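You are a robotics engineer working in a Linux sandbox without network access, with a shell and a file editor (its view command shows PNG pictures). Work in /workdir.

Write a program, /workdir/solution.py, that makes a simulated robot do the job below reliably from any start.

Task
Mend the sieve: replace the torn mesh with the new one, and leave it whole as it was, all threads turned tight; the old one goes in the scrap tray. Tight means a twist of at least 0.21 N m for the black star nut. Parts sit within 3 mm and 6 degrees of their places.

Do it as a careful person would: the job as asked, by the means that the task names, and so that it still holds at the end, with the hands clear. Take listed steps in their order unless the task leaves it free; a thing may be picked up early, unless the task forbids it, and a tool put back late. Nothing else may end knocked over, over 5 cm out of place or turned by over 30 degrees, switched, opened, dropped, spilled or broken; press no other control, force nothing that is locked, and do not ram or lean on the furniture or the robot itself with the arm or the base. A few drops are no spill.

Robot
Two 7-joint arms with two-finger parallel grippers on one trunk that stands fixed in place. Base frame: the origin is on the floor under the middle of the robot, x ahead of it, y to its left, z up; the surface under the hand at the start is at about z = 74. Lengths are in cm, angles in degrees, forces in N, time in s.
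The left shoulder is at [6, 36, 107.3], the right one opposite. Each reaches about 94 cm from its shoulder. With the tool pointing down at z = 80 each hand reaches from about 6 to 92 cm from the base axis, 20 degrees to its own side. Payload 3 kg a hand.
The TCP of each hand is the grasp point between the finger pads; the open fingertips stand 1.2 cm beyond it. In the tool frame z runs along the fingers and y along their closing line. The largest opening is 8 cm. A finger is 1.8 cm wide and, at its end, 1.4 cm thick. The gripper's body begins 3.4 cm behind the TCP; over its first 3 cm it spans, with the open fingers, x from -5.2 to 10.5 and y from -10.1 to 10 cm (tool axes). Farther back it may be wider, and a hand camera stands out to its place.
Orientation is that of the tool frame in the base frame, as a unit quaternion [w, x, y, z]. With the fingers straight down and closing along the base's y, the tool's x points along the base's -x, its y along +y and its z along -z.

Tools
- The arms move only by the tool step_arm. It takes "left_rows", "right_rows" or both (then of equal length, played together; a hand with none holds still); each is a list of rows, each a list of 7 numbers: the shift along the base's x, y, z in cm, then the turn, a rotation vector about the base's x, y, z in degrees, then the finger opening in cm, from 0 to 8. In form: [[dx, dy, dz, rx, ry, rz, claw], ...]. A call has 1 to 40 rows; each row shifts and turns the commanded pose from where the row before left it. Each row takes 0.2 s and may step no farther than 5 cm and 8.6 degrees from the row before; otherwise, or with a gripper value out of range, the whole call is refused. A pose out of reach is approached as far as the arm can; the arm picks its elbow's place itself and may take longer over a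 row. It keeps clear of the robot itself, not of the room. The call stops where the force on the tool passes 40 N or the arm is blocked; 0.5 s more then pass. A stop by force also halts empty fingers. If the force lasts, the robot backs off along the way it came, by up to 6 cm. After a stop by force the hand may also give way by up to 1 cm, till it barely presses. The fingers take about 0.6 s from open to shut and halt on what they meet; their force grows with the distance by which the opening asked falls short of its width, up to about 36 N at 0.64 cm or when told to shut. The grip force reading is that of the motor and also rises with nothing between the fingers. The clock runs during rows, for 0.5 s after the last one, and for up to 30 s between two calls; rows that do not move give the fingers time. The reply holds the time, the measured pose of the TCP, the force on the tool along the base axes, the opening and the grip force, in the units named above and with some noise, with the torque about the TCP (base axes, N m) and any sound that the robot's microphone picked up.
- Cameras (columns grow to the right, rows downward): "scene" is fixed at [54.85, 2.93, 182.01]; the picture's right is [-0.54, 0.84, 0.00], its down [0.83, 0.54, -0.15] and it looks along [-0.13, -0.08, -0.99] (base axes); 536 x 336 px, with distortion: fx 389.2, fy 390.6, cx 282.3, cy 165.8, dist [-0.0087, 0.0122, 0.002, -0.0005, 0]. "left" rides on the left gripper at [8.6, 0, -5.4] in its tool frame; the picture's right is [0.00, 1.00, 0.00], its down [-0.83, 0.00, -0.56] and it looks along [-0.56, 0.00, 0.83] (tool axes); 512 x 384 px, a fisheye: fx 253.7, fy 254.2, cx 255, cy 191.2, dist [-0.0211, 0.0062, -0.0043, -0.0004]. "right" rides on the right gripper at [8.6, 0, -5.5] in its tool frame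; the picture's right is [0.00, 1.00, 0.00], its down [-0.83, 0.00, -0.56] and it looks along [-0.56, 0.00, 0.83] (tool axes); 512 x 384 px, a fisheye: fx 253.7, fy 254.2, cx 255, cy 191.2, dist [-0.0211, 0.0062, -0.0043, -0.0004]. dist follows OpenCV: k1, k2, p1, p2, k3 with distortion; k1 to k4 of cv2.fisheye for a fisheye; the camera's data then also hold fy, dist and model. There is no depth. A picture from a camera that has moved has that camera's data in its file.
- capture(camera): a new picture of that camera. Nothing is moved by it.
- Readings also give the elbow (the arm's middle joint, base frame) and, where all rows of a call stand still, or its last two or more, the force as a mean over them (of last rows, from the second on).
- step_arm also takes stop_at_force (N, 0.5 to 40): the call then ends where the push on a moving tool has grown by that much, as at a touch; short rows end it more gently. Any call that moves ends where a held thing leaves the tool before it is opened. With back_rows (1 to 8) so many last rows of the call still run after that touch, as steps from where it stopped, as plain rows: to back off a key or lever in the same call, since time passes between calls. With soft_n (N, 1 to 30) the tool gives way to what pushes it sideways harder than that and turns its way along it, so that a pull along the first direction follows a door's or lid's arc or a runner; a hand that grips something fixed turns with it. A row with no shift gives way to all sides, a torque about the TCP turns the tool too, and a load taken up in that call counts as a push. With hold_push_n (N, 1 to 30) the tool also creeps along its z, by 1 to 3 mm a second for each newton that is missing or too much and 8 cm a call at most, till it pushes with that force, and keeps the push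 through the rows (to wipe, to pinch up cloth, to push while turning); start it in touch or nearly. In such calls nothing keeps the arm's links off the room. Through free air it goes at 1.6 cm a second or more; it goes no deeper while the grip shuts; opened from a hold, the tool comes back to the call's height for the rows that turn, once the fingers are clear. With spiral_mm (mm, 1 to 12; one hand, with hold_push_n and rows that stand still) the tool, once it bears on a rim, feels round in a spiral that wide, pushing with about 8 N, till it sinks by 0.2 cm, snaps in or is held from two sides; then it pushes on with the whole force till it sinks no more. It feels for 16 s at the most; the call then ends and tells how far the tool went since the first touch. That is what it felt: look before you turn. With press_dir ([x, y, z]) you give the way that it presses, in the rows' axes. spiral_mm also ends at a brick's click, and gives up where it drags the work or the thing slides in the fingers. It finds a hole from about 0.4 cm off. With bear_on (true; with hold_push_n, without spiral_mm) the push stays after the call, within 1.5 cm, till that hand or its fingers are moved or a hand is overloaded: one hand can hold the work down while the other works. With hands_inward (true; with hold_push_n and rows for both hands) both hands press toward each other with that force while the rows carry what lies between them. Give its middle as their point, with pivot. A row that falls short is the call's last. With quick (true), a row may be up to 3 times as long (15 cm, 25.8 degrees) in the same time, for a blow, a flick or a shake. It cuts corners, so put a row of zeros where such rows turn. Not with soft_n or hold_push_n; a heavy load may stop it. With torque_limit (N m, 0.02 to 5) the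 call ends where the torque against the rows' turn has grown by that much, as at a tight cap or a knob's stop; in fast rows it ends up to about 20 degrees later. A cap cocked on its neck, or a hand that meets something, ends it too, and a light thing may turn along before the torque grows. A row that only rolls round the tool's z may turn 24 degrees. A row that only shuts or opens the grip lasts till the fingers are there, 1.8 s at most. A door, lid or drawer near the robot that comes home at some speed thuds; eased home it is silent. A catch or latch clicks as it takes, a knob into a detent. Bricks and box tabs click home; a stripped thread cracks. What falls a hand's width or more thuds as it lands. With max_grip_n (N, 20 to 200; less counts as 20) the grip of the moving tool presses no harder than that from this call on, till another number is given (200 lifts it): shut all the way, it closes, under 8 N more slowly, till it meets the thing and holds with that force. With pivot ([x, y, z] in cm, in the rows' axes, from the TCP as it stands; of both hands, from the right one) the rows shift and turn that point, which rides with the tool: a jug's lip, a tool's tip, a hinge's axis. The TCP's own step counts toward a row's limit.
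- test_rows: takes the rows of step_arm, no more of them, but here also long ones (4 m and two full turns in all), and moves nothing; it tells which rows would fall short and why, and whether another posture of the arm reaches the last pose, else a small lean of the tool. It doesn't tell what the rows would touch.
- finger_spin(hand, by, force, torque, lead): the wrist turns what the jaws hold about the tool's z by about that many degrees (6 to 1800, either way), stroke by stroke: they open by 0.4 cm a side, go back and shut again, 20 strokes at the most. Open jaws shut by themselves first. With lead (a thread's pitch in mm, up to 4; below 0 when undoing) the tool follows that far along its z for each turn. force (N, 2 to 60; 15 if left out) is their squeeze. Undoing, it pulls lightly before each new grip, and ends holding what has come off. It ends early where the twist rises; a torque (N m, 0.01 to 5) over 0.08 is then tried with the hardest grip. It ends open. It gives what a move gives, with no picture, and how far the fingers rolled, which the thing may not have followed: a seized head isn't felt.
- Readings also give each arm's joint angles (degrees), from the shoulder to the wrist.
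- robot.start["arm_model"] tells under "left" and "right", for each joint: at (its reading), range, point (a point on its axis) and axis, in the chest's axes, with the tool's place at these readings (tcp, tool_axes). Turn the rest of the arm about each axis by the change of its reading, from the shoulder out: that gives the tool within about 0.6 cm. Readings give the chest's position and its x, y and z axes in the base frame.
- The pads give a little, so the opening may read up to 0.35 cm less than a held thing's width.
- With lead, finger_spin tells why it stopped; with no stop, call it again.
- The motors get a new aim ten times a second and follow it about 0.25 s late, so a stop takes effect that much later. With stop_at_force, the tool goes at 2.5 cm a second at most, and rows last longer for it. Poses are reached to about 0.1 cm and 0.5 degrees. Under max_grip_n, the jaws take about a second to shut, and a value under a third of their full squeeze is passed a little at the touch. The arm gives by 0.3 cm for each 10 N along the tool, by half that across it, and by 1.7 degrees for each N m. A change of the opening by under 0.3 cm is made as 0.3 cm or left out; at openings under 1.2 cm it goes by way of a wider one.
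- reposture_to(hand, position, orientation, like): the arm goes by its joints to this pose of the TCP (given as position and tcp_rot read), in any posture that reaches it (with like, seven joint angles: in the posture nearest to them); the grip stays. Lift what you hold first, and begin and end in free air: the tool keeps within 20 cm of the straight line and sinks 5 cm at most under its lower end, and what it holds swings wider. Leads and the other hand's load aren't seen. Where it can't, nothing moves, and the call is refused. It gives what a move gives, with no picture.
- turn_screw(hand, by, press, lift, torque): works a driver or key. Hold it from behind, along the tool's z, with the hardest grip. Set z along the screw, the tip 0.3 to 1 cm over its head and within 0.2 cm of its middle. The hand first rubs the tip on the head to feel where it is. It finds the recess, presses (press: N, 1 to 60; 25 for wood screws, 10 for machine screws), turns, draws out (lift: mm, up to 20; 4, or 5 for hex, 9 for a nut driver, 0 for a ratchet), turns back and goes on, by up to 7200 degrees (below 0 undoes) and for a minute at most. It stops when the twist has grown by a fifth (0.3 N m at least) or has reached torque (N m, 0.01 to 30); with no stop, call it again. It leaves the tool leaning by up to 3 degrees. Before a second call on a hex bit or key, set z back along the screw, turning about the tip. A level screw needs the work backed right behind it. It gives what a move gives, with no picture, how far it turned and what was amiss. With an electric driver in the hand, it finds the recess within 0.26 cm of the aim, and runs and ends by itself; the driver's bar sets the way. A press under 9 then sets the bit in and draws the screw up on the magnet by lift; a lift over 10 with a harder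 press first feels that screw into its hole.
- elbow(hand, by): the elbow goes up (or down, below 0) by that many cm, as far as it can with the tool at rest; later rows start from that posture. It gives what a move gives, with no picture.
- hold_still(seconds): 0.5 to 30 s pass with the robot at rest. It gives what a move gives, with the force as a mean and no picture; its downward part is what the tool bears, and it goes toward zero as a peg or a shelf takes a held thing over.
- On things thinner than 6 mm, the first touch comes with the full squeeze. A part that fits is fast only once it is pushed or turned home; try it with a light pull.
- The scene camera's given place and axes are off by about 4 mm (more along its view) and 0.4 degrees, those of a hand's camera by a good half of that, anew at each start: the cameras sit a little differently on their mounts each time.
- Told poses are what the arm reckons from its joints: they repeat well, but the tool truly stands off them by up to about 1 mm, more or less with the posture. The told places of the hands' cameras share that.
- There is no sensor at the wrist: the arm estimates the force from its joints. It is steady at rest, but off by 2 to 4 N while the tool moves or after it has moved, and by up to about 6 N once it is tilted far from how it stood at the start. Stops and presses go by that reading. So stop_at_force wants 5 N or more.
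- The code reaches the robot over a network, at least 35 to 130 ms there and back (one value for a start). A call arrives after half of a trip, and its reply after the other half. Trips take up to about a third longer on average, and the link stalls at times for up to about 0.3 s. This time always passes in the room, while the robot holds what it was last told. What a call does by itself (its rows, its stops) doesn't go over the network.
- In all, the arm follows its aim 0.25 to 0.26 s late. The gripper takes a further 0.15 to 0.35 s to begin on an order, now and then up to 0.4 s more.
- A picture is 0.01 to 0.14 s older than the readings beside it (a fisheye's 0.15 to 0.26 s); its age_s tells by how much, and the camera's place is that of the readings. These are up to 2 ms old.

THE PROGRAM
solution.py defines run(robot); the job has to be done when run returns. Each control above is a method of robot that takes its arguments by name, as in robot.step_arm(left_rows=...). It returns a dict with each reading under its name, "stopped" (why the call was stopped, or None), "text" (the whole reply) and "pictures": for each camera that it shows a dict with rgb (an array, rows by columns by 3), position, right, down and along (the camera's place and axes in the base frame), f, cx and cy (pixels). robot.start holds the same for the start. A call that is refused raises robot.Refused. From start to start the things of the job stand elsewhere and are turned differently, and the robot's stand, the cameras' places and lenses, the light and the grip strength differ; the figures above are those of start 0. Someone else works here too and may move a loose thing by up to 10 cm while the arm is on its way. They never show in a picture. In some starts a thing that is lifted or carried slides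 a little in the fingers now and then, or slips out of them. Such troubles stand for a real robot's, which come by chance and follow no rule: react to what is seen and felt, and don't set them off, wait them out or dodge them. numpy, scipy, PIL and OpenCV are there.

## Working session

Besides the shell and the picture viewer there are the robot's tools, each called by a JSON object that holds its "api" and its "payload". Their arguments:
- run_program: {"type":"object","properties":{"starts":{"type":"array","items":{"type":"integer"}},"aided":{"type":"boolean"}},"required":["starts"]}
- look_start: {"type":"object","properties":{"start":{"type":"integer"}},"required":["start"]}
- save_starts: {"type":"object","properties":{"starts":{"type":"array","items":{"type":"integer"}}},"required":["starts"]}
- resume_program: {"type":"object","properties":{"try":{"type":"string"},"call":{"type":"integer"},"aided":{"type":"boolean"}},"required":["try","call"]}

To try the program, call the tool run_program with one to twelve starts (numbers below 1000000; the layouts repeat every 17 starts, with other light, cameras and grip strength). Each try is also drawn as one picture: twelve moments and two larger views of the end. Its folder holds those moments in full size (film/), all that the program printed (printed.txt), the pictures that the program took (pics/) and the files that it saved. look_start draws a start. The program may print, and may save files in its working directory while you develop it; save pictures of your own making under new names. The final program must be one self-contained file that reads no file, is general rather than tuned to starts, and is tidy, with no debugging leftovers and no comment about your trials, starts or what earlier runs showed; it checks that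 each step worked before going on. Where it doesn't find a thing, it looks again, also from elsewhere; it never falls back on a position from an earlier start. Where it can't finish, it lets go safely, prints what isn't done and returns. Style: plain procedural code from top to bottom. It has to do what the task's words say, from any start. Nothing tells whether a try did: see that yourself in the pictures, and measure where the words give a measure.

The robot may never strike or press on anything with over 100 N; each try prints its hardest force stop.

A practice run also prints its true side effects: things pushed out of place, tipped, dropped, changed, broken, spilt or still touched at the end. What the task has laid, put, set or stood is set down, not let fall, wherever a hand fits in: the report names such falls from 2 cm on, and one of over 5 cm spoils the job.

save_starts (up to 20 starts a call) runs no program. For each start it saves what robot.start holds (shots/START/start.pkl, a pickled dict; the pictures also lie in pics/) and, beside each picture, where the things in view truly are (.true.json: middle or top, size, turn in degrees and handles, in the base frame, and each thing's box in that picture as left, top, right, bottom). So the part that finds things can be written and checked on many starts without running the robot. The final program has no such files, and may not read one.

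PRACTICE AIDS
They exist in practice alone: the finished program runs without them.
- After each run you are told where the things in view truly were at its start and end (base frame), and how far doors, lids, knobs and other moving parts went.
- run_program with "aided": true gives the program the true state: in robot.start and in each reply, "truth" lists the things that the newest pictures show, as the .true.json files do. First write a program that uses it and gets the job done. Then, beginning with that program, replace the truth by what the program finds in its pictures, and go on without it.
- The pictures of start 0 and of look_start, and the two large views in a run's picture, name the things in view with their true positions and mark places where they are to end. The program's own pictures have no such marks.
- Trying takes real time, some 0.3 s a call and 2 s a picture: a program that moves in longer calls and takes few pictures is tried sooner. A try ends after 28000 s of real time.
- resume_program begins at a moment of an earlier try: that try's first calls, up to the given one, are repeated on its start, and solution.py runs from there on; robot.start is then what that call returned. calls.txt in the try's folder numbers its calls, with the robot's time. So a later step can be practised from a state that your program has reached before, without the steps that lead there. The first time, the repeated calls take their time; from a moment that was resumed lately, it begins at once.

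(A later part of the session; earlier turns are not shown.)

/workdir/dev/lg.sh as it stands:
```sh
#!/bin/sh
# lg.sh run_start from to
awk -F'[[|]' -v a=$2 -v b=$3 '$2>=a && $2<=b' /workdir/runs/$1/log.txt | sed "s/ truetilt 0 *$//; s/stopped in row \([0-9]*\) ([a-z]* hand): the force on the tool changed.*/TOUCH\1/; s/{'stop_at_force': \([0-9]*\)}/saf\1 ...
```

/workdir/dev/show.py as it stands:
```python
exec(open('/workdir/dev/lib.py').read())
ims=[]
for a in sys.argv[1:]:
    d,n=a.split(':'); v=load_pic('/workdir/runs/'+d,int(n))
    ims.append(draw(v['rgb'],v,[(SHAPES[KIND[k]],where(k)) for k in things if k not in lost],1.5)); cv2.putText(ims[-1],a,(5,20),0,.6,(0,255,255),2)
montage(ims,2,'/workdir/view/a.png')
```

View /workdir/view/a.png

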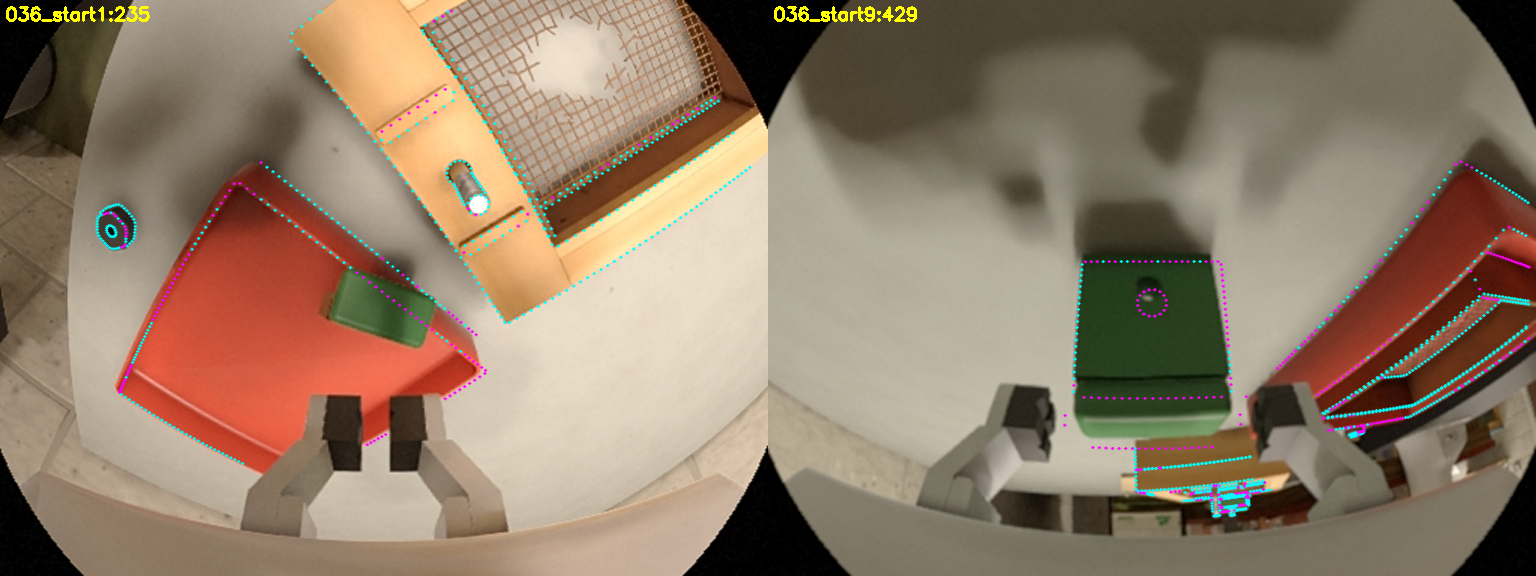

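```bash
cd /workdir && sh dev/lg.sh 036_start11 408 432 150 | grep -v "search"; sh dev/lg.sh 036_start11 460 484 130 | grep -v -E "search|toppled"; python dev/show.py 036_start11:450 036_start11:458; cp view/a.png view/b.png; python dev/show.py 036_start1:235 036_start9:429
```

```text
[408|669s] step l n10 [51.62 27.8 86.99] aim (51.65 27.72 86.94 y-67.7 t0.6) F[0.2 -2.2 -2.3] w4.97 j3 9.1 
[409|670s] step l n1 [51.67 27.82 86.99] aim (51.65 27.72 86.94 y-67.7 t0.6) F[0.1 -2.3 -2.3] w4.97 j3 9.1 
[410|670s] load first handle [0.94 0.94] (0.29 0.00 -1.86 y-179.8 t0.2) err [ 0.03 -0. 0.01] y-0.4 truetilt 1
[410|670s] see base [0.79] (55.96 18.05 73.99 y112.1 t0.0) err [ 0.06 -0.15 -0.01] y0.1
[411|672s] step l n1 [52.09 27.65 85.75] aim (52.07 27.61 85.72 y-68.2 t0.4) F[0.6 -2.1 -1.7] w4.97 j3 8.9 
[412|672s] load first handle [0.82 0.83] (0.29 0.01 -1.84 y-179.7 t0.1) err [ 0.01 -0.04 0.09] y0.2 truetilt 1
[412|672s] see base [0.77] (55.97 18.06 74.00 y112.1 t0.0) err [ 0.07 -0.14 -0. ] y0.1
[413|673s] step l n1 [52.03 27.64 85.38] aim (52.02 27.65 85.27 y-68.3 t0.1) F[0.8 -2.0 -0.8] w4.97 j3 8.5 
[414|674s] step l n3 [52.06 27.69 84.09] aim (52.04 27.69 84.14 y-68.5 t0.1) F[0.8 -1.0 -1.0] w4.97 j3 8.2 saf7 
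[415|674s] load first handle [0.91 0.91] (0.30 0.01 -1.85 y-179.6 t0.1) err [ 0. -0.01 0.07] y-0.1
[416|677s] step l n6 [52.03 27.64 81.8] aim (52.04 27.69 81.63 y-68.5 t0.1) F[0.1 -0.6 -0.4] w4.97 j3 7.4 saf7 TOUCH6
[417|678s] step l n1 [52.03 27.74 81.78] aim (52.03 27.64 81.80 y-68.6 t0.2) F[0.1 -0.5 -0.7] w5.65 j3 7.4 
[418|680s] step l n3 [52.0 27.7 88.79] aim (52.03 27.64 88.80 y-68.6 t0.2) F[-0.7 -2.6 -1.5] w5.65 j3 9.5 
[419|680s] see first handle [0.91] (52.17 27.47 80.08 y111.7 t6.4) err [ 0.03 -0.01 -0.01] y-0.3 truetilt 6 
[419|680s] see base [0.72] (55.97 18.08 73.98 y112.1 t0.0) err [ 0.07 -0.12 -0.02] y0.1
[419|680s] STEP put_on second handle
[420|681s] step l n2 [51.98 27.72 93.05] aim (52.03 27.64 93.00 y-68.6 t0.2) F[-0.6 -2.1 -0.7] w5.65 j3 9.8 
[421|684s] repo l n0 [30.97 32.05 120.02] aim (52.03 27.64 93.00 y-68.6 t0.2) F[1.6 -0.7 -1.6] w5.65 j3 0.4 
[422|684s] step l n1 [31.05 31.91 120.02] aim (31.00 32.00 120.00 y0.0 t0.0) F[0.7 -0.2 -1.2] w5.65 j3 0.2 
[423|688s] repo r n0 [69.32 -9.43 93.0] aim (31.03 -31.97 120.00 y-0.1 t0.4) F[0.6 0.6 -0.6] w3.28 j3 16.6 
[424|689s] step r n1 [69.29 -9.4 92.98] aim (69.31 -9.42 93.00 y-51.2 t37.4) F[-0.8 0.2 -2.5] w5.98 j3 16.7 
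[425|690s] step r n3 [69.32 -9.4 83.04] aim (69.31 -9.42 82.97 y-51.2 t37.4) F[0.3 -0.3 -0.5] w5.98 j3 15.7 
[426|690s] see second handle [0.91] (67.89 -7.63 75.77 y126.7 t164.1) err [-0. -0.13 -0.04] y177.7 truetilt 164 
[427|692s] step r n2 [70.31 -10.53 77.99] aim (70.28 -10.56 77.97 y-51.2 t37.1) F[-0.4 0.5 -0.7] w5.98 j3 14.7 
[428|692s] see second handle [0.92] (67.88 -7.61 75.77 y126.7 t164.0) err [-0.01 -0.11 -0.04] y177.7 truetilt 164 
[429|694s] step r n5 [69.25 -9.33 76.15] aim (69.30 -9.34 76.11 y-51.1 t36.6) F[0.1 0.0 -1.6] w5.98 j3 14.7 saf7 
[430|696s] step r n1 [69.24 -9.32 76.13] aim (69.30 -9.34 76.11 y-51.1 t36.6) F[0.1 0.1 -1.5] w4.93 j3 14.7 
[431|698s] step r n8 [69.2 -9.37 86.55] aim (69.30 -9.34 86.66 y-51.1 t36.6) F[-0.4 -0.7 -0.9] w0.32 j3 15.4 stopped in row 8 (right hand): the held t
[431|698s] !! Trying again: the second handle slipped out of the fingers
[432|699s] step r n1 [69.19 -9.37 86.56] aim (69.20 -9.37 86.55 y-51.2 t36.8) F[0.7 0.2 -1.1] w1.12 j3 15.4 
[460|747s] step r n4 [64.32 -6.56 87.96] aim (64.30 -6.52 88.00 y97.9 t12.0) F[1.0 0.5 -0.8] w6.05 j3 -3.2 
[461|748s] step r n1 [64.39 -6.79 87.98] aim (64.41 -6.82 88.00 y97.6 t12.0) F[0.5 -0.2 -0.4] w6.05 j3 -3.3 
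[462|749s] step r n2 [64.41 -6.84 83.12] aim (64.41 -6.82 83.10 y97.6 t12.0) F[1.5 -0.1 0.7] w6.05 j3 -3.2 
[463|749s] see second handle [0.94] (64.53 -7.45 75.76 y95.9 t164.2) err [-0.13 0.04 -0.05] y178.9 truetilt 164 
[464|750s] step r n2 [64.56 -6.27 78.84] aim (64.39 -6.34 78.45 y97.6 t11.8) F[-0.8 -3.5 9.0] w6.08 j3 -2.8 
[465|750s] see second handle [0.92] (64.54 -7.42 75.76 y96.1 t164.3) err [-0.11 0.08 -0.05] y179.1 truetilt 164 
[466|752s] step r n6 [64.42 -6.27 78.77] aim (64.44 -6.90 76.02 y97.7 t11.8) F[-0.5 0.0 0.1] w6.05 j3 -2.6 saf7 TOUCH3
[467|754s] step r n6 [64.37 -6.89 76.05] aim (64.44 -6.90 76.02 y97.7 t11.8) F[0.0 -0.3 -0.1] w6.05 j3 -3.2 saf7 
[468|759s] step r n1 [64.42 -6.89 76.09] aim (64.44 -6.90 76.02 y97.7 t11.8) F[1.0 -1.2 1.1] w5.26 j3 -3.3 
[469|762s] step r n8 [64.45 -6.93 86.55] aim (64.44 -6.90 86.63 y97.7 t11.8) F[2.3 -0.4 -3.2] w5.26 j3 -2.0 
[470|764s] step r n12 [73.4 -6.81 86.53] aim (73.41 -6.78 86.64 y5.2 t11.9) F[1.0 -0.4 -4.7] w5.26 j3 -10.2 
[471|766s] step r n2 [73.38 -6.82 81.23] aim (73.41 -6.78 81.12 y5.2 t11.9) F[2.3 -1.7 -0.9] w5.33 j3 -8.9 
[472|766s] load second handle [0.69 0.84] (-0.63 -0.18 -0.58 y73.8 t175.2) err [ 0.06 -0. 0.03] y-158.6 truetilt 164
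[473|767s] step r n2 [73.49 -6.66 77.29] aim (73.51 -6.62 77.23 y4.8 t12.5) F[1.6 1.1 0.4] w5.26 j3 -7.4 
[474|768s] step r n3 [73.6 -6.63 77.26] aim (73.51 -6.62 76.08 y4.8 t12.5) F[2.1 0.0 0.4] w5.22 j3 -7.2 saf7 TOUCH3
[475|769s] step r n3 [73.58 -6.63 77.25] aim (73.51 -6.62 76.08 y4.8 t12.5) F[1.3 -0.4 -0.9] w5.22 j3 -7.2 saf7 TOUCH3
[475|769s] !! Trying again: something lies under the second handle
[476|771s] step r n7 [73.55 -6.64 86.52] aim (73.58 -6.63 86.73 y4.5 t12.5) F[-0.1 -0.8 -3.7] w5.26 j3 -7.8 
[477|772s] step r n1 [73.52 -6.62 86.8] aim (73.58 -6.63 86.77 y4.5 t12.5) F[0.0 0.2 -3.8] w5.26 j3 -7.8 
[478|775s] step r n12 [71.23 -19.54 86.81] aim (71.27 -19.57 86.77 y103.0 t12.5) F[0.0 0.5 -3.1] w5.26 j3 0.5 
[479|776s] step r n2 [71.25 -19.61 81.22] aim (71.27 -19.57 81.23 y103.0 t12.5) F[0.1 -1.3 -3.5] w5.26 j3 -1.6 
[480|776s] load second handle [0.44 0.86] (-0.65 -0.11 -0.86 y131.1 t170.4) err [-0.06 0.03 -0.01] y-133.3 truetilt 163
[481|778s] step r n2 [71.39 -19.46 77.47] aim (71.42 -19.47 77.50 y101.7 t14.7) F[0.7 -0.7 -3.0] w5.26 j3 -0.8 
[482|779s] step r n3 [71.44 -19.45 76.6] aim (71.42 -19.47 76.35 y101.7 t14.7) F[2.2 -1.0 3.1] w5.26 j3 -0.9 saf7 
[483|780s] step r n1 [71.37 -19.49 76.4] aim (71.42 -19.47 76.50 y101.7 t14.7) F[2.0 -1.8 0.0] w5.94 j3 -0.7 
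[484|781s] step r n3 [71.39 -19.52 83.36] aim (71.42 -19.47 83.50 y101.7 t14.7) F[0.4 -0.2 0.3] w5.94 j3 0.0 
[484|781s] !! Trying again: the second handle needed another grip
```

View /workdir/view/b.png

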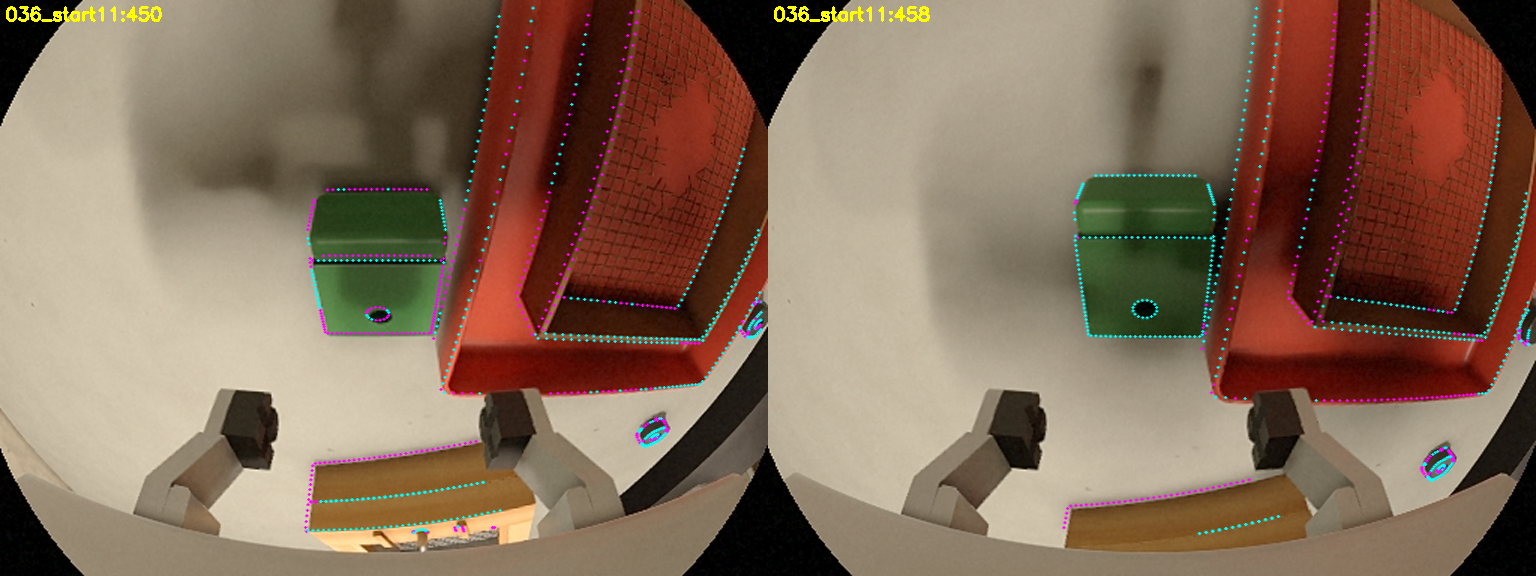

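```bash
cd /workdir && cat mk.sh && wc -l dev/src/*.py && cat dev/src/a_model.py dev/src/b_vision.py
```

```text
#!/bin/sh
cd /workdir
if [ "$1" = final ]; then cat dev/src/[a-y]_*.py > solution.py; else cat dev/src/[a-z]_*.py $1 > solution.py; fi
python -m py_compile solution.py && wc -l solution.py
  274 dev/src/a_model.py
  223 dev/src/b_vision.py
  199 dev/src/c_arms.py
  255 dev/src/d_world.py
  196 dev/src/e_plan.py
  453 dev/src/f_job.py
   65 dev/src/z_debug.py
 1665 total
"""Mend the sieve: take it apart, swap the torn mesh for the new one and put it together again.

Poses are 4 x 4 matrices, in cm. A thing's pose stands at its foot, with x along its long side. A hand's pose
stands at its TCP, with z up the wrist, y along the closing line and x away from the camera.
"""
import math
import time
from itertools import islice

import cv2
import numpy as np
from scipy.optimize import least_squares
from scipy.spatial.transform import Rotation

TABLE = 74.0
STUD = 10.1             # a stud's distance from the middle of the sieve
STUD_TOP = 9.2
PITCH = 0.125           # of the studs' thread
THREAD = 2160           # degrees from the thread's beginning to a seated nut
RIDE = 0.7              # a free nut rests this much over its seat
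SAFE = 88.0             # at this height of the TCP the empty fingers clear everything
REACH = 78.5            # from the shoulder, with the fingers pointing down
UPPER_ARM, FOREARM, HAND = 32.66, 39.28, 20.7
SIDE = {'left': 1, 'right': -1}
OTHER = {'left': 'right', 'right': 'left'}
X, Y, Z = np.eye(3)
inv = np.linalg.inv


class Mishap(Exception):
    """A step went wrong in a way that allows another attempt."""


class GiveUp(Exception):
    """The job cannot be finished."""


# ---------------------------------------------------------------- poses

def pose(x=0.0, y=0.0, z=0.0, yaw=0.0):
    c, s = math.cos(math.radians(yaw)), math.sin(math.radians(yaw))
    return np.array([[c, -s, 0, x], [s, c, 0, y], [0, 0, 1, z], [0, 0, 0, 1.0]])


def nudged(T, step):
    """T, shifted by step[:3] and turned by the rotation vector step[3:] (degrees) in its own axes."""
    D = np.eye(4)
    D[:3, :3] = cv2.Rodrigues(np.radians(np.asarray(step[3:], float)))[0]
    D[:3, 3] = step[:3]
    return T @ D


def tipped(angle):
    """A turn about y, which leans z toward x."""
    return nudged(pose(), [0, 0, 0, 0, angle, 0])


def gap(A, B):
    """The step that nudges A onto B."""
    D = inv(A) @ B
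    return np.r_[D[:3, 3], Rotation.from_matrix(D[:3, :3]).as_rotvec(degrees=True)]


def carry(T, points):
    return np.asarray(points, float) @ T[:3, :3].T + T[:3, 3]


def raised(T, height):
    return pose(z=height) @ T


def yaw_of(T):
    return math.degrees(math.atan2(T[1, 0] - T[0, 1], T[0, 0] + T[1, 1]))


def tilt_of(T):
    return math.degrees(math.acos(min(1.0, max(-1.0, T[2, 2]))))


def apart(A, B):
    return float(np.linalg.norm(A[:2, 3] - B[:2, 3]))


def wrap(angle):
    return (angle + 180) % 360 - 180


# ---------------------------------------------------------------- shapes
# A shape holds points along its edges and boxes for its bulk. A row of its edges is: point, direction,
# the normals of the two faces that meet there, and the radius by which the edge is rounded.

def edge(a, b, n1, n2, step, radius=0.0):
    a, b = np.array(a, float), np.array(b, float)
    length = np.linalg.norm(b - a)
    count = max(1, int(length / step))
    return [[*(a + (b - a) * (i + 0.5) / count), *((b - a) / length), *n1, *n2, radius] for i in range(count)]


def prism(corners, z0, z1, step, parts='top foot sides', hole=False):
    corners = np.array(corners, float)
    sides = np.roll(corners, -1, 0) - corners
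    normals = np.c_[sides[:, 1], -sides[:, 0], 0 * sides[:, 0]] / np.linalg.norm(sides, axis=1)[:, None]
    normals *= -1 if hole else 1
    rows = []
    for i, (p, q) in enumerate(zip(corners, corners + sides)):
        if 'top' in parts:
            rows += edge([*p, z1], [*q, z1], Z, normals[i], step)
        if 'foot' in parts:
            rows += edge([*p, z0], [*q, z0], -Z, normals[i], step)
        if 'sides' in parts:
            rows += edge([*p, z0], [*p, z1], normals[i - 1], normals[i], step, 1e-4 * (len(corners) > 4))
    return rows


def rect(x0, x1, y0, y1):
    return [(x0, y0), (x1, y0), (x1, y1), (x0, y1)]


def ring(x, radius, count, lobe=0.0):
    angles = np.arange(count) * 2 * np.pi / count
    radii = radius - lobe * np.cos(6 * angles)
    return np.c_[x + radii * np.cos(angles), radii * np.sin(angles)]


def underside(radius, count):
    """A circle that shows only from below."""
    return [[*row[:9], *-Z, 0.0] for row in prism(ring(0, radius, count), 0, 0, 1, 'foot')]


def rounded_box(box, radius, step):
    lo, hi = np.array(box[::2]) + radius, np.array(box[1::2]) - radius
    rows = []
    for k in np.flatnonzero(hi - lo > 0.05):
        i, j = (k + 1) % 3, (k + 2) % 3
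        for si, sj in ((-1, -1), (-1, 1), (1, -1), (1, 1)):
            a = lo.copy()
            a[i], a[j] = (hi if si > 0 else lo)[i], (hi if sj > 0 else lo)[j]
            rows += edge(a, a + (hi - lo) * np.eye(3)[k], si * np.eye(3)[i], sj * np.eye(3)[j], step, radius)
    return rows


def walls(x, y, xi, yi, z0, z1):
    return [(-x, -xi, -y, y, z0, z1), (xi, x, -y, y, z0, z1), (-x, x, -y, -yi, z0, z1), (-x, x, yi, y, z0, z1)]


def lattice(xs, ys, z):
    return np.array([(x, y, z) for x in xs for y in ys], float)


def shape(rows, boxes, **more):
    boxes = np.array(boxes, float).reshape(-1, 3, 2)
    return dict(rows=np.array(rows), lo=boxes[:, :, 0] + 0.04, hi=boxes[:, :, 1] - 0.04, **more)


# A colour is the middle and the spread of: brightness, red less green, green less blue, all against the table.
WOOD = ((1.0, 0.2, 0.28), (0.6, 0.25, 0.15))
GREEN = ((0.7, -0.42, 0.36), (0.7, 0.28, 0.35))
BLACK = ((0.25, 0.0, 0.03), (0.35, 0.25, 0.3))
RED = ((0.7, 1.1, 0.08), (0.6, 0.55, 0.3))
GAUZE = ((0.7, 0.3, 0.08), (0.8, 0.9, 0.4))


def base_shape():
    rows = prism(rect(-12, 12, -8, 8), 0, 3.5, 0.41) + prism(rect(-8.2, 8.2, -6.1, 6.1), 0, 3.5, 0.47, 'top', True)
    boxes = walls(12, 8, 8.2, 6.1, 0, 3.5)
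    for s in (-1, 1):
        x = s * STUD
        rows += rounded_box((x - 0.39, x + 0.39, -0.39, 0.39, 6.1, STUD_TOP), 0.39, 0.27)
        rows += prism(ring(x, 0.35, 12), 0, STUD_TOP, 1, 'top')
        rows += edge((-7.7, s * 5.4, 2), (7.7, s * 5.4, 2), Z, -s * Y, 0.47)
        boxes.append((x - 0.4, x + 0.4, -0.4, 0.4, 0, STUD_TOP))
    return shape(rows, boxes, top=3.5, period=180, colour=WOOD, face=lattice(range(-11, 12, 2), (-7, 7), 3.5))


def clamp_shape():
    rows = prism(rect(-12, 12, -8, 8), 0, 2.4, 0.41) + prism(rect(-8.2, 8.2, -5.4, 5.4), 0, 2.4, 0.47, 'top', True)
    boxes = walls(12, 8, 8.2, 6.1, 0, 2.4) + walls(12, 8, 8.2, 5.4, 1.5, 2.4)[2:]
    for s in (-1, 1):
        rows += prism(ring(s * STUD, 0.5, 16), 0, 2.4, 1, 'top', True)
        for q in (-1, 1):
            rib = (*sorted((s * 8.6, s * 11.7)), *sorted((q * 2.6, q * 3.1)), 2.4, 2.9)
            rows += prism(rect(*rib[:4]), 2.4, 2.9, 0.37, 'top')
            boxes.append(rib)
    return shape(rows, boxes, top=2.4, period=180, colour=WOOD, face=lattice(range(-11, 12, 2), (-6.7, 6.7), 2.4))


def mesh_shape():
    rows = prism(rect(-8.05, 8.05, -5.95, 5.95), 0, 3, 0.43)
    rows += prism(rect(-7.77, 7.77, -5.67, 5.67), 0.1, 3, 0.43, 'top foot', True)
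    boxes = walls(8.05, 5.95, 7.77, 5.67, 0, 3) + [(-8, 8, -5.9, 5.9, -0.1, 0)]
    return shape(rows, boxes, top=3.0, period=180, colour=GAUZE, face=lattice(range(-6, 7, 3), (-4, 0, 4), 0.2))


def tray_shape():
    rows = prism(rect(-11.9, 11.9, -9.4, 9.4), 0, 3.5, 0.43, 'top foot')
    return shape(rows, walls(11.9, 9.4, 11.6, 9.1, 0, 3.5), top=3.5, period=180, colour=RED,
                 face=lattice(range(-10, 11, 4), (-7.5, 0, 7.5), 0.4))


def handle_shape():
    plate, bar = (-1.6, 3.4, -2.5, 2.5, 0, 1.4), (3.4, 4.8, -2.5, 2.5, 0, 2.8)
    rows = prism(rect(*plate[:4]), 0, 1.4, 0.21) + rounded_box(bar, 0.42, 0.21)
    rows += prism(ring(0, 0.5, 16), 0, 1.4, 1, 'top', True) + underside(0.5, 16)
    face = lattice((-1.1, 0, 1.2, 2.5, 4.1), (-2, -1, 1, 2), 1.4)
    face[-4:, 2] = 2.8
    return shape(rows, [plate, bar], top=1.4, period=360, colour=GREEN, face=face)


def nut_shape():
    rows = prism(ring(0, 1.446, 36, 0.06), 0.63, 1.6, 0.3, 'foot sides')
    rows += prism(ring(0, 1.316, 36, 0.06), 0, 1.6, 0.3, 'top') + prism(ring(0, 0.42, 16), 0, 1.6, 1, 'top', True)
    rows += prism(ring(0, 0.9, 24), 0, 0.4, 0.13, 'sides') + underside(0.9, 24) + underside(0.4, 16)
    boxes = [(-x, x, -y, y, 0.63, 1.6) for x, y in ((0.95, 0.95), (1.25, 0.5), (0.5, 1.25))]
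    return shape(rows, boxes, top=1.6, period=60, colour=BLACK, face=np.c_[ring(0, 1.0, 12), np.full(12, 1.3)])


def gripper_shape(width, body=()):
    """The fingers, which widen toward the top, and the boxes of the body."""
    boxes = [(-1.1, 1.1, *sorted((s * (width / 2 + inner), s * (width / 2 + outer))), low, high) for s in (-1, 1)
             for inner, outer, low, high in ((-0.1, 1.5, -1.3, 1.2), (0.3, 2.1, 1.0, 2.0), (0.6, 2.8, 1.5, 4.0))]
    return shape([], [*boxes, *body])


def joined(parts):
    """One shape of several (shape, pose) that stand square; it is searched for by the last one's top."""
    rows, lo, hi = [], [], []
    for part, T in parts:
        r = part['rows']
        rows.append(np.c_[carry(T, r[:, :3]), (r[:, 3:12].reshape(-1, 3) @ T[:3, :3].T).reshape(-1, 9), r[:, 12]])
        a, b = carry(T, part['lo']), carry(T, part['hi'])
        lo.append(np.minimum(a, b))
        hi.append(np.maximum(a, b))
    return dict(part, rows=np.vstack(rows), lo=np.vstack(lo), hi=np.vstack(hi), top=part['top'] + T[2, 3],
                face=carry(T, part['face']))


SHAPES = dict(base=base_shape(), clamp=clamp_shape(), mesh=mesh_shape(), tray=tray_shape(), handle=handle_shape(),
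              nut=nut_shape())
KIND = {'base frame': 'base', 'scrap tray': 'tray', 'torn mesh': 'mesh', 'new mesh': 'mesh', 'clamp frame': 'clamp',
        'first handle': 'handle', 'second handle': 'handle', 'first nut': 'nut', 'second nut': 'nut'}
SEATS = {'torn mesh': pose(z=2.0), 'new mesh': pose(z=2.0), 'clamp frame': pose(z=3.5),
         'first handle': pose(STUD, 0, 5.9), 'second handle': pose(-STUD, 0, 5.9, 180),
         'first nut': pose(STUD, 0, 7.3), 'second nut': pose(-STUD, 0, 7.3, 180)}
BASE, TRAY = 'base frame', 'scrap tray'
NUTS, HANDLES = ('first nut', 'second nut'), ('first handle', 'second handle')
UNDER = dict(zip(NUTS, HANDLES))
LEANING = pose(1.9) @ tipped(8) @ pose(-1.9)    # a loose handle tips over the clamp frame's edge

# How each kind is gripped: the hand's poses on it, the opening to come with, and the widths that show it is held.
GRIPS = dict(
    nut=([pose(z=1.55, yaw=a) for a in range(0, 360, 30)], 4.0, (2.5, 3.1)),
    handle=([pose(0.3, 0, 1.9, a) for a in (0, 180)], 6.0, (4.6, 6.6)),
    clamp=([pose(0, y, 2.6, a) for y in (-6.7, 6.7) for a in (0, 180)], 3.7, (2.25, 2.8)),
    mesh=([pose(0, y, 3.0, a) @ pose(1.0) for y in (-5.8, 5.8) for a in (0, 180)], 1.8, (0.08, 0.6)))
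# Further lines along which the small parts can be pinched, as poses with y along the line.
PINCHES = dict(nut=[pose(z=1.0, yaw=a) for a in range(0, 360, 30)],
               handle=[pose(x, 0, 0.7, a) for x in (1.6, -0.6, 4.1) for a in (0, 180)]
               + [pose(1.6, y, 0.7, a) for y in (0, -1.6, 1.6) for a in (90, 270)])
BODY = [(-5.2, 3.4, -10.1, 10.1, 3.4, 12), (-10.5, -7, -4, 4, 4.6, 12), (-10.5, 5.2, -10.1, 10.1, 5.7, 12),
        (-9, 9, -9, 9, 14, 30)]
# For the parts that can topple: the middle, and the tilt at which they rest upside down.
TOPPLING = dict(nut=((0, 0, 0.9), 180), handle=((1.6, 0, 0.9), 164))
# For each way that they lie: the hand's lean as it begins to roll one over, and the tilt at which it sets it down.
# A handle that stands on edge needs to go only well past its point of balance.
ROLLS = {('nut', 90): (-35, 0), ('nut', 180): (-30, 95), ('handle', 90): (-30, 30), ('handle', 164): (-37, 90)}
# How far over its resting place each kind first meets the sieve.
ENTRY = dict(nut=STUD_TOP - 7.3 - RIDE, handle=STUD_TOP - 5.9, clamp=STUD_TOP - 3.5, mesh=1.5)


def lowest(kind, T):
    rows = SHAPES[kind]['rows']
    return (carry(T, rows[:, :3])[:, 2] - rows[:, 12]).min()


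# ---------------------------------------------------------------- pictures

def make_view(picture, cast=None):
    """A picture, its camera and its gradients; cast is the table's colour in this camera."""
    T = np.eye(4)
    T[:3, :3] = Rotation.from_matrix(np.c_[picture['right'], picture['down'], picture['along']]).as_matrix()
    T[:3, 3] = picture['position']
    rgb = np.asarray(picture['rgb'], np.float32)
    pixels = rgb[::4, ::4].reshape(-1, 3) + 1
    pixels = pixels[pixels.min(1) >= np.percentile(pixels.min(1), 45)]
    vivid = 1 - pixels.min(1) / pixels.max(1)
    grey = np.median(pixels[vivid <= np.percentile(vivid, 60)], 0)
    if cast is not None:
        grey = cast * grey.mean() / cast.mean()
    r, g, b = cv2.split(rgb)
    mix = cv2.GaussianBlur(cv2.merge([(r + g + b) / 3, 0.8 * (r - g), 0.8 * (g - b)]), (0, 0), 0.6)
    r, g, b = cv2.split(cv2.GaussianBlur(rgb, (0, 0), 1.0) / grey.astype(np.float32))
    light = (r + g + b) / 3
    return dict(T=T, f=np.array([picture['f'], picture['fy']]), c=np.array([picture['cx'], picture['cy']]),
                k=np.array(picture['dist']), fisheye=picture['model'] == 'fisheye', grey=grey, mix=mix,
                tint=cv2.merge([light, (r - g) / (light + 0.05), (g - b) / (light + 0.05)]),
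                gx=cv2.Sobel(mix, -1, 1, 0, scale=1 / 8), gy=cv2.Sobel(mix, -1, 0, 1, scale=1 / 8),
                light=cv2.GaussianBlur(mix[..., 0], (0, 0), 2.0), blockers=[], side=None)


def project(view, points):
    c = (points - view['T'][:3, 3]) @ view['T'][:3, :3]
    k = view['k']
    if view['fisheye']:
        r = np.hypot(c[..., 0], c[..., 1]) + 1e-9
        angle = np.minimum(np.arctan2(r, c[..., 2]), 1.5)
        s = angle * angle
        xy = c[..., :2] * (angle * (1 + s * (k[0] + s * (k[1] + s * (k[2] + s * k[3])))) / r)[..., None]
    else:
        x, y = c[..., 0] / c[..., 2], c[..., 1] / c[..., 2]
        s = x * x + y * y
        g = 1 + s * (k[0] + s * (k[1] + s * k[4]))
        xy = np.stack([x * g + 2 * k[2] * x * y + k[3] * (s + 2 * x * x),
                       y * g + 2 * k[3] * x * y + k[2] * (s + 2 * y * y)], -1)
    return xy * view['f'] + view['c']


def in_picture(view, uv, margin=4):
    """Inside the picture and, for a hand's camera, inside the lens's circle and clear of the gripper's body."""
    h, w = view['light'].shape
    ok = (uv[..., 0] > margin) & (uv[..., 0] < w - 1 - margin) & (uv[..., 1] > margin) & (uv[..., 1] < h - 1 - margin)
    if view['fisheye']:
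        du, dv = uv[..., 0] - view['c'][0], uv[..., 1] - view['c'][1]
        ok &= (np.hypot(du, dv) < 262 - margin) & (dv < 165 - 0.00088 * du * du)
    return ok


def hidden(view, points, others):
    """Which points lie behind the fingers or behind one of the others, given as (shape, pose)."""
    out = np.zeros(len(points), bool)
    for part, T in [*others, *view['blockers']]:
        eye = carry(inv(T), view['T'][:3, 3])
        ray = carry(inv(T), points) - eye
        ray = np.where(abs(ray) < 1e-9, 1e-9, ray)[:, None]
        a, b = (part['lo'] - eye) / ray, (part['hi'] - eye) / ray
        near, far = np.minimum(a, b).max(2), np.maximum(a, b).min(2)
        out |= ((near < far) & (near < 1) & (near > 0)).any(1)
    return out


def sample(image, uv):
    at = uv.astype(np.float32).reshape(len(uv), -1, 2)
    out = cv2.remap(image, at, None, cv2.INTER_LINEAR, borderMode=cv2.BORDER_REPLICATE)
    return out.reshape(uv.shape[:-1] + image.shape[2:])


def likeness(view, uv, colour):
    """From 0 to 1: how well the picture matches a colour at these pixels."""
    return np.exp(-0.5 * (((sample(view['tint'], uv) - colour[0]) / colour[1]) ** 2).sum(-1))


def outline(view, part, T, others):
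    """The edge points that the camera sees of a shape at T, and their directions, in the shape's axes."""
    rows = part['rows']
    points, along, n1, n2, radius = rows[:, :3], rows[:, 3:6], rows[:, 6:9], rows[:, 9:12], rows[:, 12:]
    ray = carry(inv(T), view['T'][:3, 3]) - points
    ray /= np.linalg.norm(ray, axis=1)[:, None]
    a, b = (ray * n1).sum(1), (ray * n2).sum(1)
    keep = np.where(radius[:, 0] > 0, a * b < 0, np.maximum(a, b) > 0.02) & (abs((ray * along).sum(1)) < 0.96)
    out = np.cross(along, ray)
    out *= (np.sign((out * (n1 + n2)).sum(1)) / (np.linalg.norm(out, axis=1) + 1e-9))[:, None]
    points = points + radius * out
    keep = np.flatnonzero(keep & in_picture(view, project(view, carry(T, points))))
    keep = keep[~hidden(view, carry(T, (points + 0.3 * radius * out)[keep]), [(part, T), *others])]
    return points[keep], along[keep]


def profiles(view, T, points, along, reach):
    """For each edge point: its pixel, the edge's normal, and the strengths and offsets of edges along that normal."""
    uv = project(view, carry(T, points))
    ahead = project(view, carry(T, points + 0.02 * along)) - uv
    ahead /= np.linalg.norm(ahead, axis=1)[:, None] + 1e-9
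    normal = np.c_[-ahead[:, 1], ahead[:, 0]]
    steps = np.arange(-reach - 1, reach + 1.01, 0.5)
    at = uv[:, None, None] + steps[:, None, None] * normal[:, None, None]
    at = at + np.array([-1.5, 0, 1.5])[:, None] * ahead[:, None, None]
    gx, gy = sample(view['gx'], at).mean(2), sample(view['gy'], at).mean(2)
    across = np.linalg.norm(gx * normal[:, None, :1] + gy * normal[:, None, 1:], axis=2)
    askew = np.linalg.norm(gx * ahead[:, None, :1] + gy * ahead[:, None, 1:], axis=2)
    grain = 1.0 + 0.012 * sample(view['light'], at[:, :, 1])
    before, middle, after = across[:, :-4], across[:, 2:-2], across[:, 4:]
    strength = np.clip((across - askew) / grain - 0.7, 0, None)[:, 2:-2]
    strength = strength / (strength + 1.0) * ((middle >= across[:, 1:-3]) & (middle > across[:, 3:-1]))
    peak = 0.5 * (before - after) / np.minimum(before - 2 * middle + after, -1e-6)
    return uv, normal, strength, steps[2:-2] + np.clip(peak, -0.5, 0.5)


def slopes(view, T, points, uv, normal):
    """How many pixels each edge point moves along its normal for a unit of each of the six nudges."""
    moved = [project(view, carry(nudged(T, 0.01 * unit), points)) for unit in np.eye(6)]
    return ((np.array(moved) - uv) * normal).sum(2).T / 0.01


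def guesses(view, part, T, spread, others):
    """The three poses near T that lay most of the outline on edges, by a random search that narrows down."""
    points, along = outline(view, part, T, others)
    if len(points) < 10:
        return []
    every = max(1, len(points) // 130)
    points, along = points[::every], along[::every]
    J = (slopes(view, T, points, *profiles(view, T, points, along, 0)[:2]) * spread).T
    reach = int(np.clip(2.5 * np.percentile(np.linalg.norm(J, axis=0), 90), 4, 45))
    strength = profiles(view, T, points, along, reach)[2].astype(np.float32)
    values, axes = np.linalg.eigh(J @ J.T / len(points))
    random = np.random.default_rng(0)
    tries = np.r_[np.zeros((1, 6)), 1.2 * random.normal(size=(3000, 6))]
    for blur in (2.5, 1.8, 1.3, 0.9):
        soft = strength.copy()
        for k in range(1, int(5 * blur)):
            fall = math.exp(-0.125 * (k / blur) ** 2)
            soft[:, k:] = np.maximum(soft[:, k:], fall * strength[:, :-k])
            soft[:, :-k] = np.maximum(soft[:, :-k], fall * strength[:, k:])
        soft = np.pad(soft, ((0, 0), (1, 1)))
        column = np.clip(np.rint(2 * (tries @ J + reach) + 1), 0, soft.shape[1] - 1).astype(int)
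        score = soft[np.arange(len(points)), column].mean(1) - 0.002 * (tries ** 2).sum(1)
        best = []
        for step in tries[np.argsort(-score)[:400]]:
            if len(best) < 12 and (not best or (((step - np.array(best)) @ J) ** 2).mean(1).min() > 0.64 * blur ** 2):
                best.append(step)
        jitter = random.normal(size=(len(best), 120, 6)) * np.minimum(0.6, 0.45 * blur / np.sqrt(abs(values) + 1e-9))
        jitter[:, 0] = 0
        tries = (np.array(best)[:, None] + jitter @ axes.T).reshape(-1, 6)
    return [nudged(T, step * spread) for step in best[:3]]


def fit(view, part, T, expected, spread, others):
    """Draws the outline at T onto the nearest edges. Returns the pose and the share of the outline that fits."""
    for reach in (3, 2, 2):
        points, along = outline(view, part, T, others)
        if len(points) < 20:
            return T, 0.0
        uv, normal, strength, offset = profiles(view, T, points, along, reach)
        nearest = np.arange(len(uv)), (strength * np.exp(-0.5 * (offset / (0.8 * reach)) ** 2)).argmax(1)
        strength, offset = strength[nearest], offset[nearest]
        J, strayed, step = slopes(view, T, points, uv, normal), gap(expected, T), np.zeros(6)
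        for _ in range(4):
            miss = J @ step - offset
            weight = strength / (1 + (2 * miss / reach) ** 2) ** 2 / 4
            step -= np.linalg.solve(J.T @ (J * weight[:, None]) + np.diag(spread ** -2.0),
                                    J.T @ (weight * miss) + (strayed + step) / spread ** 2)
        T = nudged(T, step)
    return T, float(np.mean(np.minimum(1, 1.5 * strength) * np.exp(-0.5 * ((J @ step - offset) / 0.8) ** 2)))


def locate(view, part, expected, spread, others=()):
    """The pose of a shape that stands within about spread of where it is expected, and a score from 0 to 1."""
    spread = np.array(spread, float)
    fits = [fit(view, part, T, expected, spread, others) for T in guesses(view, part, expected, spread, others)]
    return max(fits, key=lambda found: found[1], default=(expected, 0.0))


def colour_share(view, part, T, others):
    """From 0 to 1: whether the top of a shape at T has its colour."""
    face = carry(T, part['face'])
    uv = project(view, face)
    uv = uv[in_picture(view, uv) & ~hidden(view, face, others)]
    if len(uv) < 3:
        return 0.5
    share = likeness(view, uv, part['colour']).mean() / 0.3
    if part['colour'] == BLACK:     # unlike a shadow or the gauze, a black thing stands out from all round it
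        around = uv.mean(0) + ring(0, 2.1 * view['f'][0] / np.linalg.norm(face.mean(0) - view['T'][:3, 3]), 24)
        inner, outer = np.median(sample(view['tint'], uv), 0), sample(view['tint'], around)
        contrast = outer[:, 0] / (inner[0] + 0.01) + np.linalg.norm(outer[:, 1:] - inner[1:], axis=1)
        share = min(share, np.median(contrast) - 0.8)
    return float(np.clip(share, 0, 1))


def candidates(view, part, ground, radius):
    """Rough poses, with scores, for a shape that stands on the plane of the pose ground, within radius of it."""
    rows = part['rows']
    rows = rows[(abs(rows[:, 2] - part['top']) < 0.1) & (rows[:, 8] > 0.9)]
    size = np.hypot(*part['face'][:, :2].T).max() + 3
    cell, turn = (0.2, 15) if size < 8 else (0.35, 5)
    steps, half = np.arange(-radius - size, radius + size, cell), int(size / cell) + 2
    plane = np.stack([*np.meshgrid(steps, steps), np.full((len(steps),) * 2, part['top'])], -1)
    uv = project(view, carry(ground, plane))
    seen = in_picture(view, uv)
    pixels = cell * view['f'][0] / np.linalg.norm(carry(ground, part['top'] * Z) - view['T'][:3, 3])
    flat = sample(cv2.GaussianBlur(view['mix'], (0, 0), max(0.3, 0.35 * pixels)), uv)
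    gx, gy = cv2.Sobel(flat, -1, 1, 0, scale=1 / 8), cv2.Sobel(flat, -1, 0, 1, scale=1 / 8)
    weight = seen / ((gx * gx + gy * gy).sum(2) + (1.5 + 0.02 * flat[..., 0]) ** 2)
    maps = (gx * gx - gy * gy).sum(2) * weight, 2 * (gx * gy).sum(2) * weight, seen * likeness(view, uv, part['colour'])
    maps = [cv2.GaussianBlur(m.astype(np.float32), (0, 0), 0.8) for m in maps]
    yaws, scores = range(0, part['period'], turn), []
    for yaw in yaws:
        R = pose(yaw=yaw)[:2, :2]
        nx, ny = R @ rows[:, 9:11].T
        scores.append(0)
        for image, points, value in zip(maps, (rows, rows, part['face']), (nx * nx - ny * ny, 2 * nx * ny, 0.4)):
            kernel = np.zeros((2 * half + 1,) * 2, np.float32)
            column, row = np.rint(points[:, :2] @ R.T / cell).astype(int).T + half
            np.add.at(kernel, (row, column), value / len(points))
            scores[-1] = scores[-1] + cv2.filter2D(image, -1, kernel, borderType=cv2.BORDER_CONSTANT)
    best, which = np.max(scores, 0), np.argmax(scores, 0)
    peaks = np.argwhere((best >= cv2.dilate(best, np.ones((9, 9)))) & (best > 0.25))
    return [(best[i, j], ground @ pose(*plane[i, j, :2], 0, yaws[which[i, j]])) for i, j in peaks]
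```

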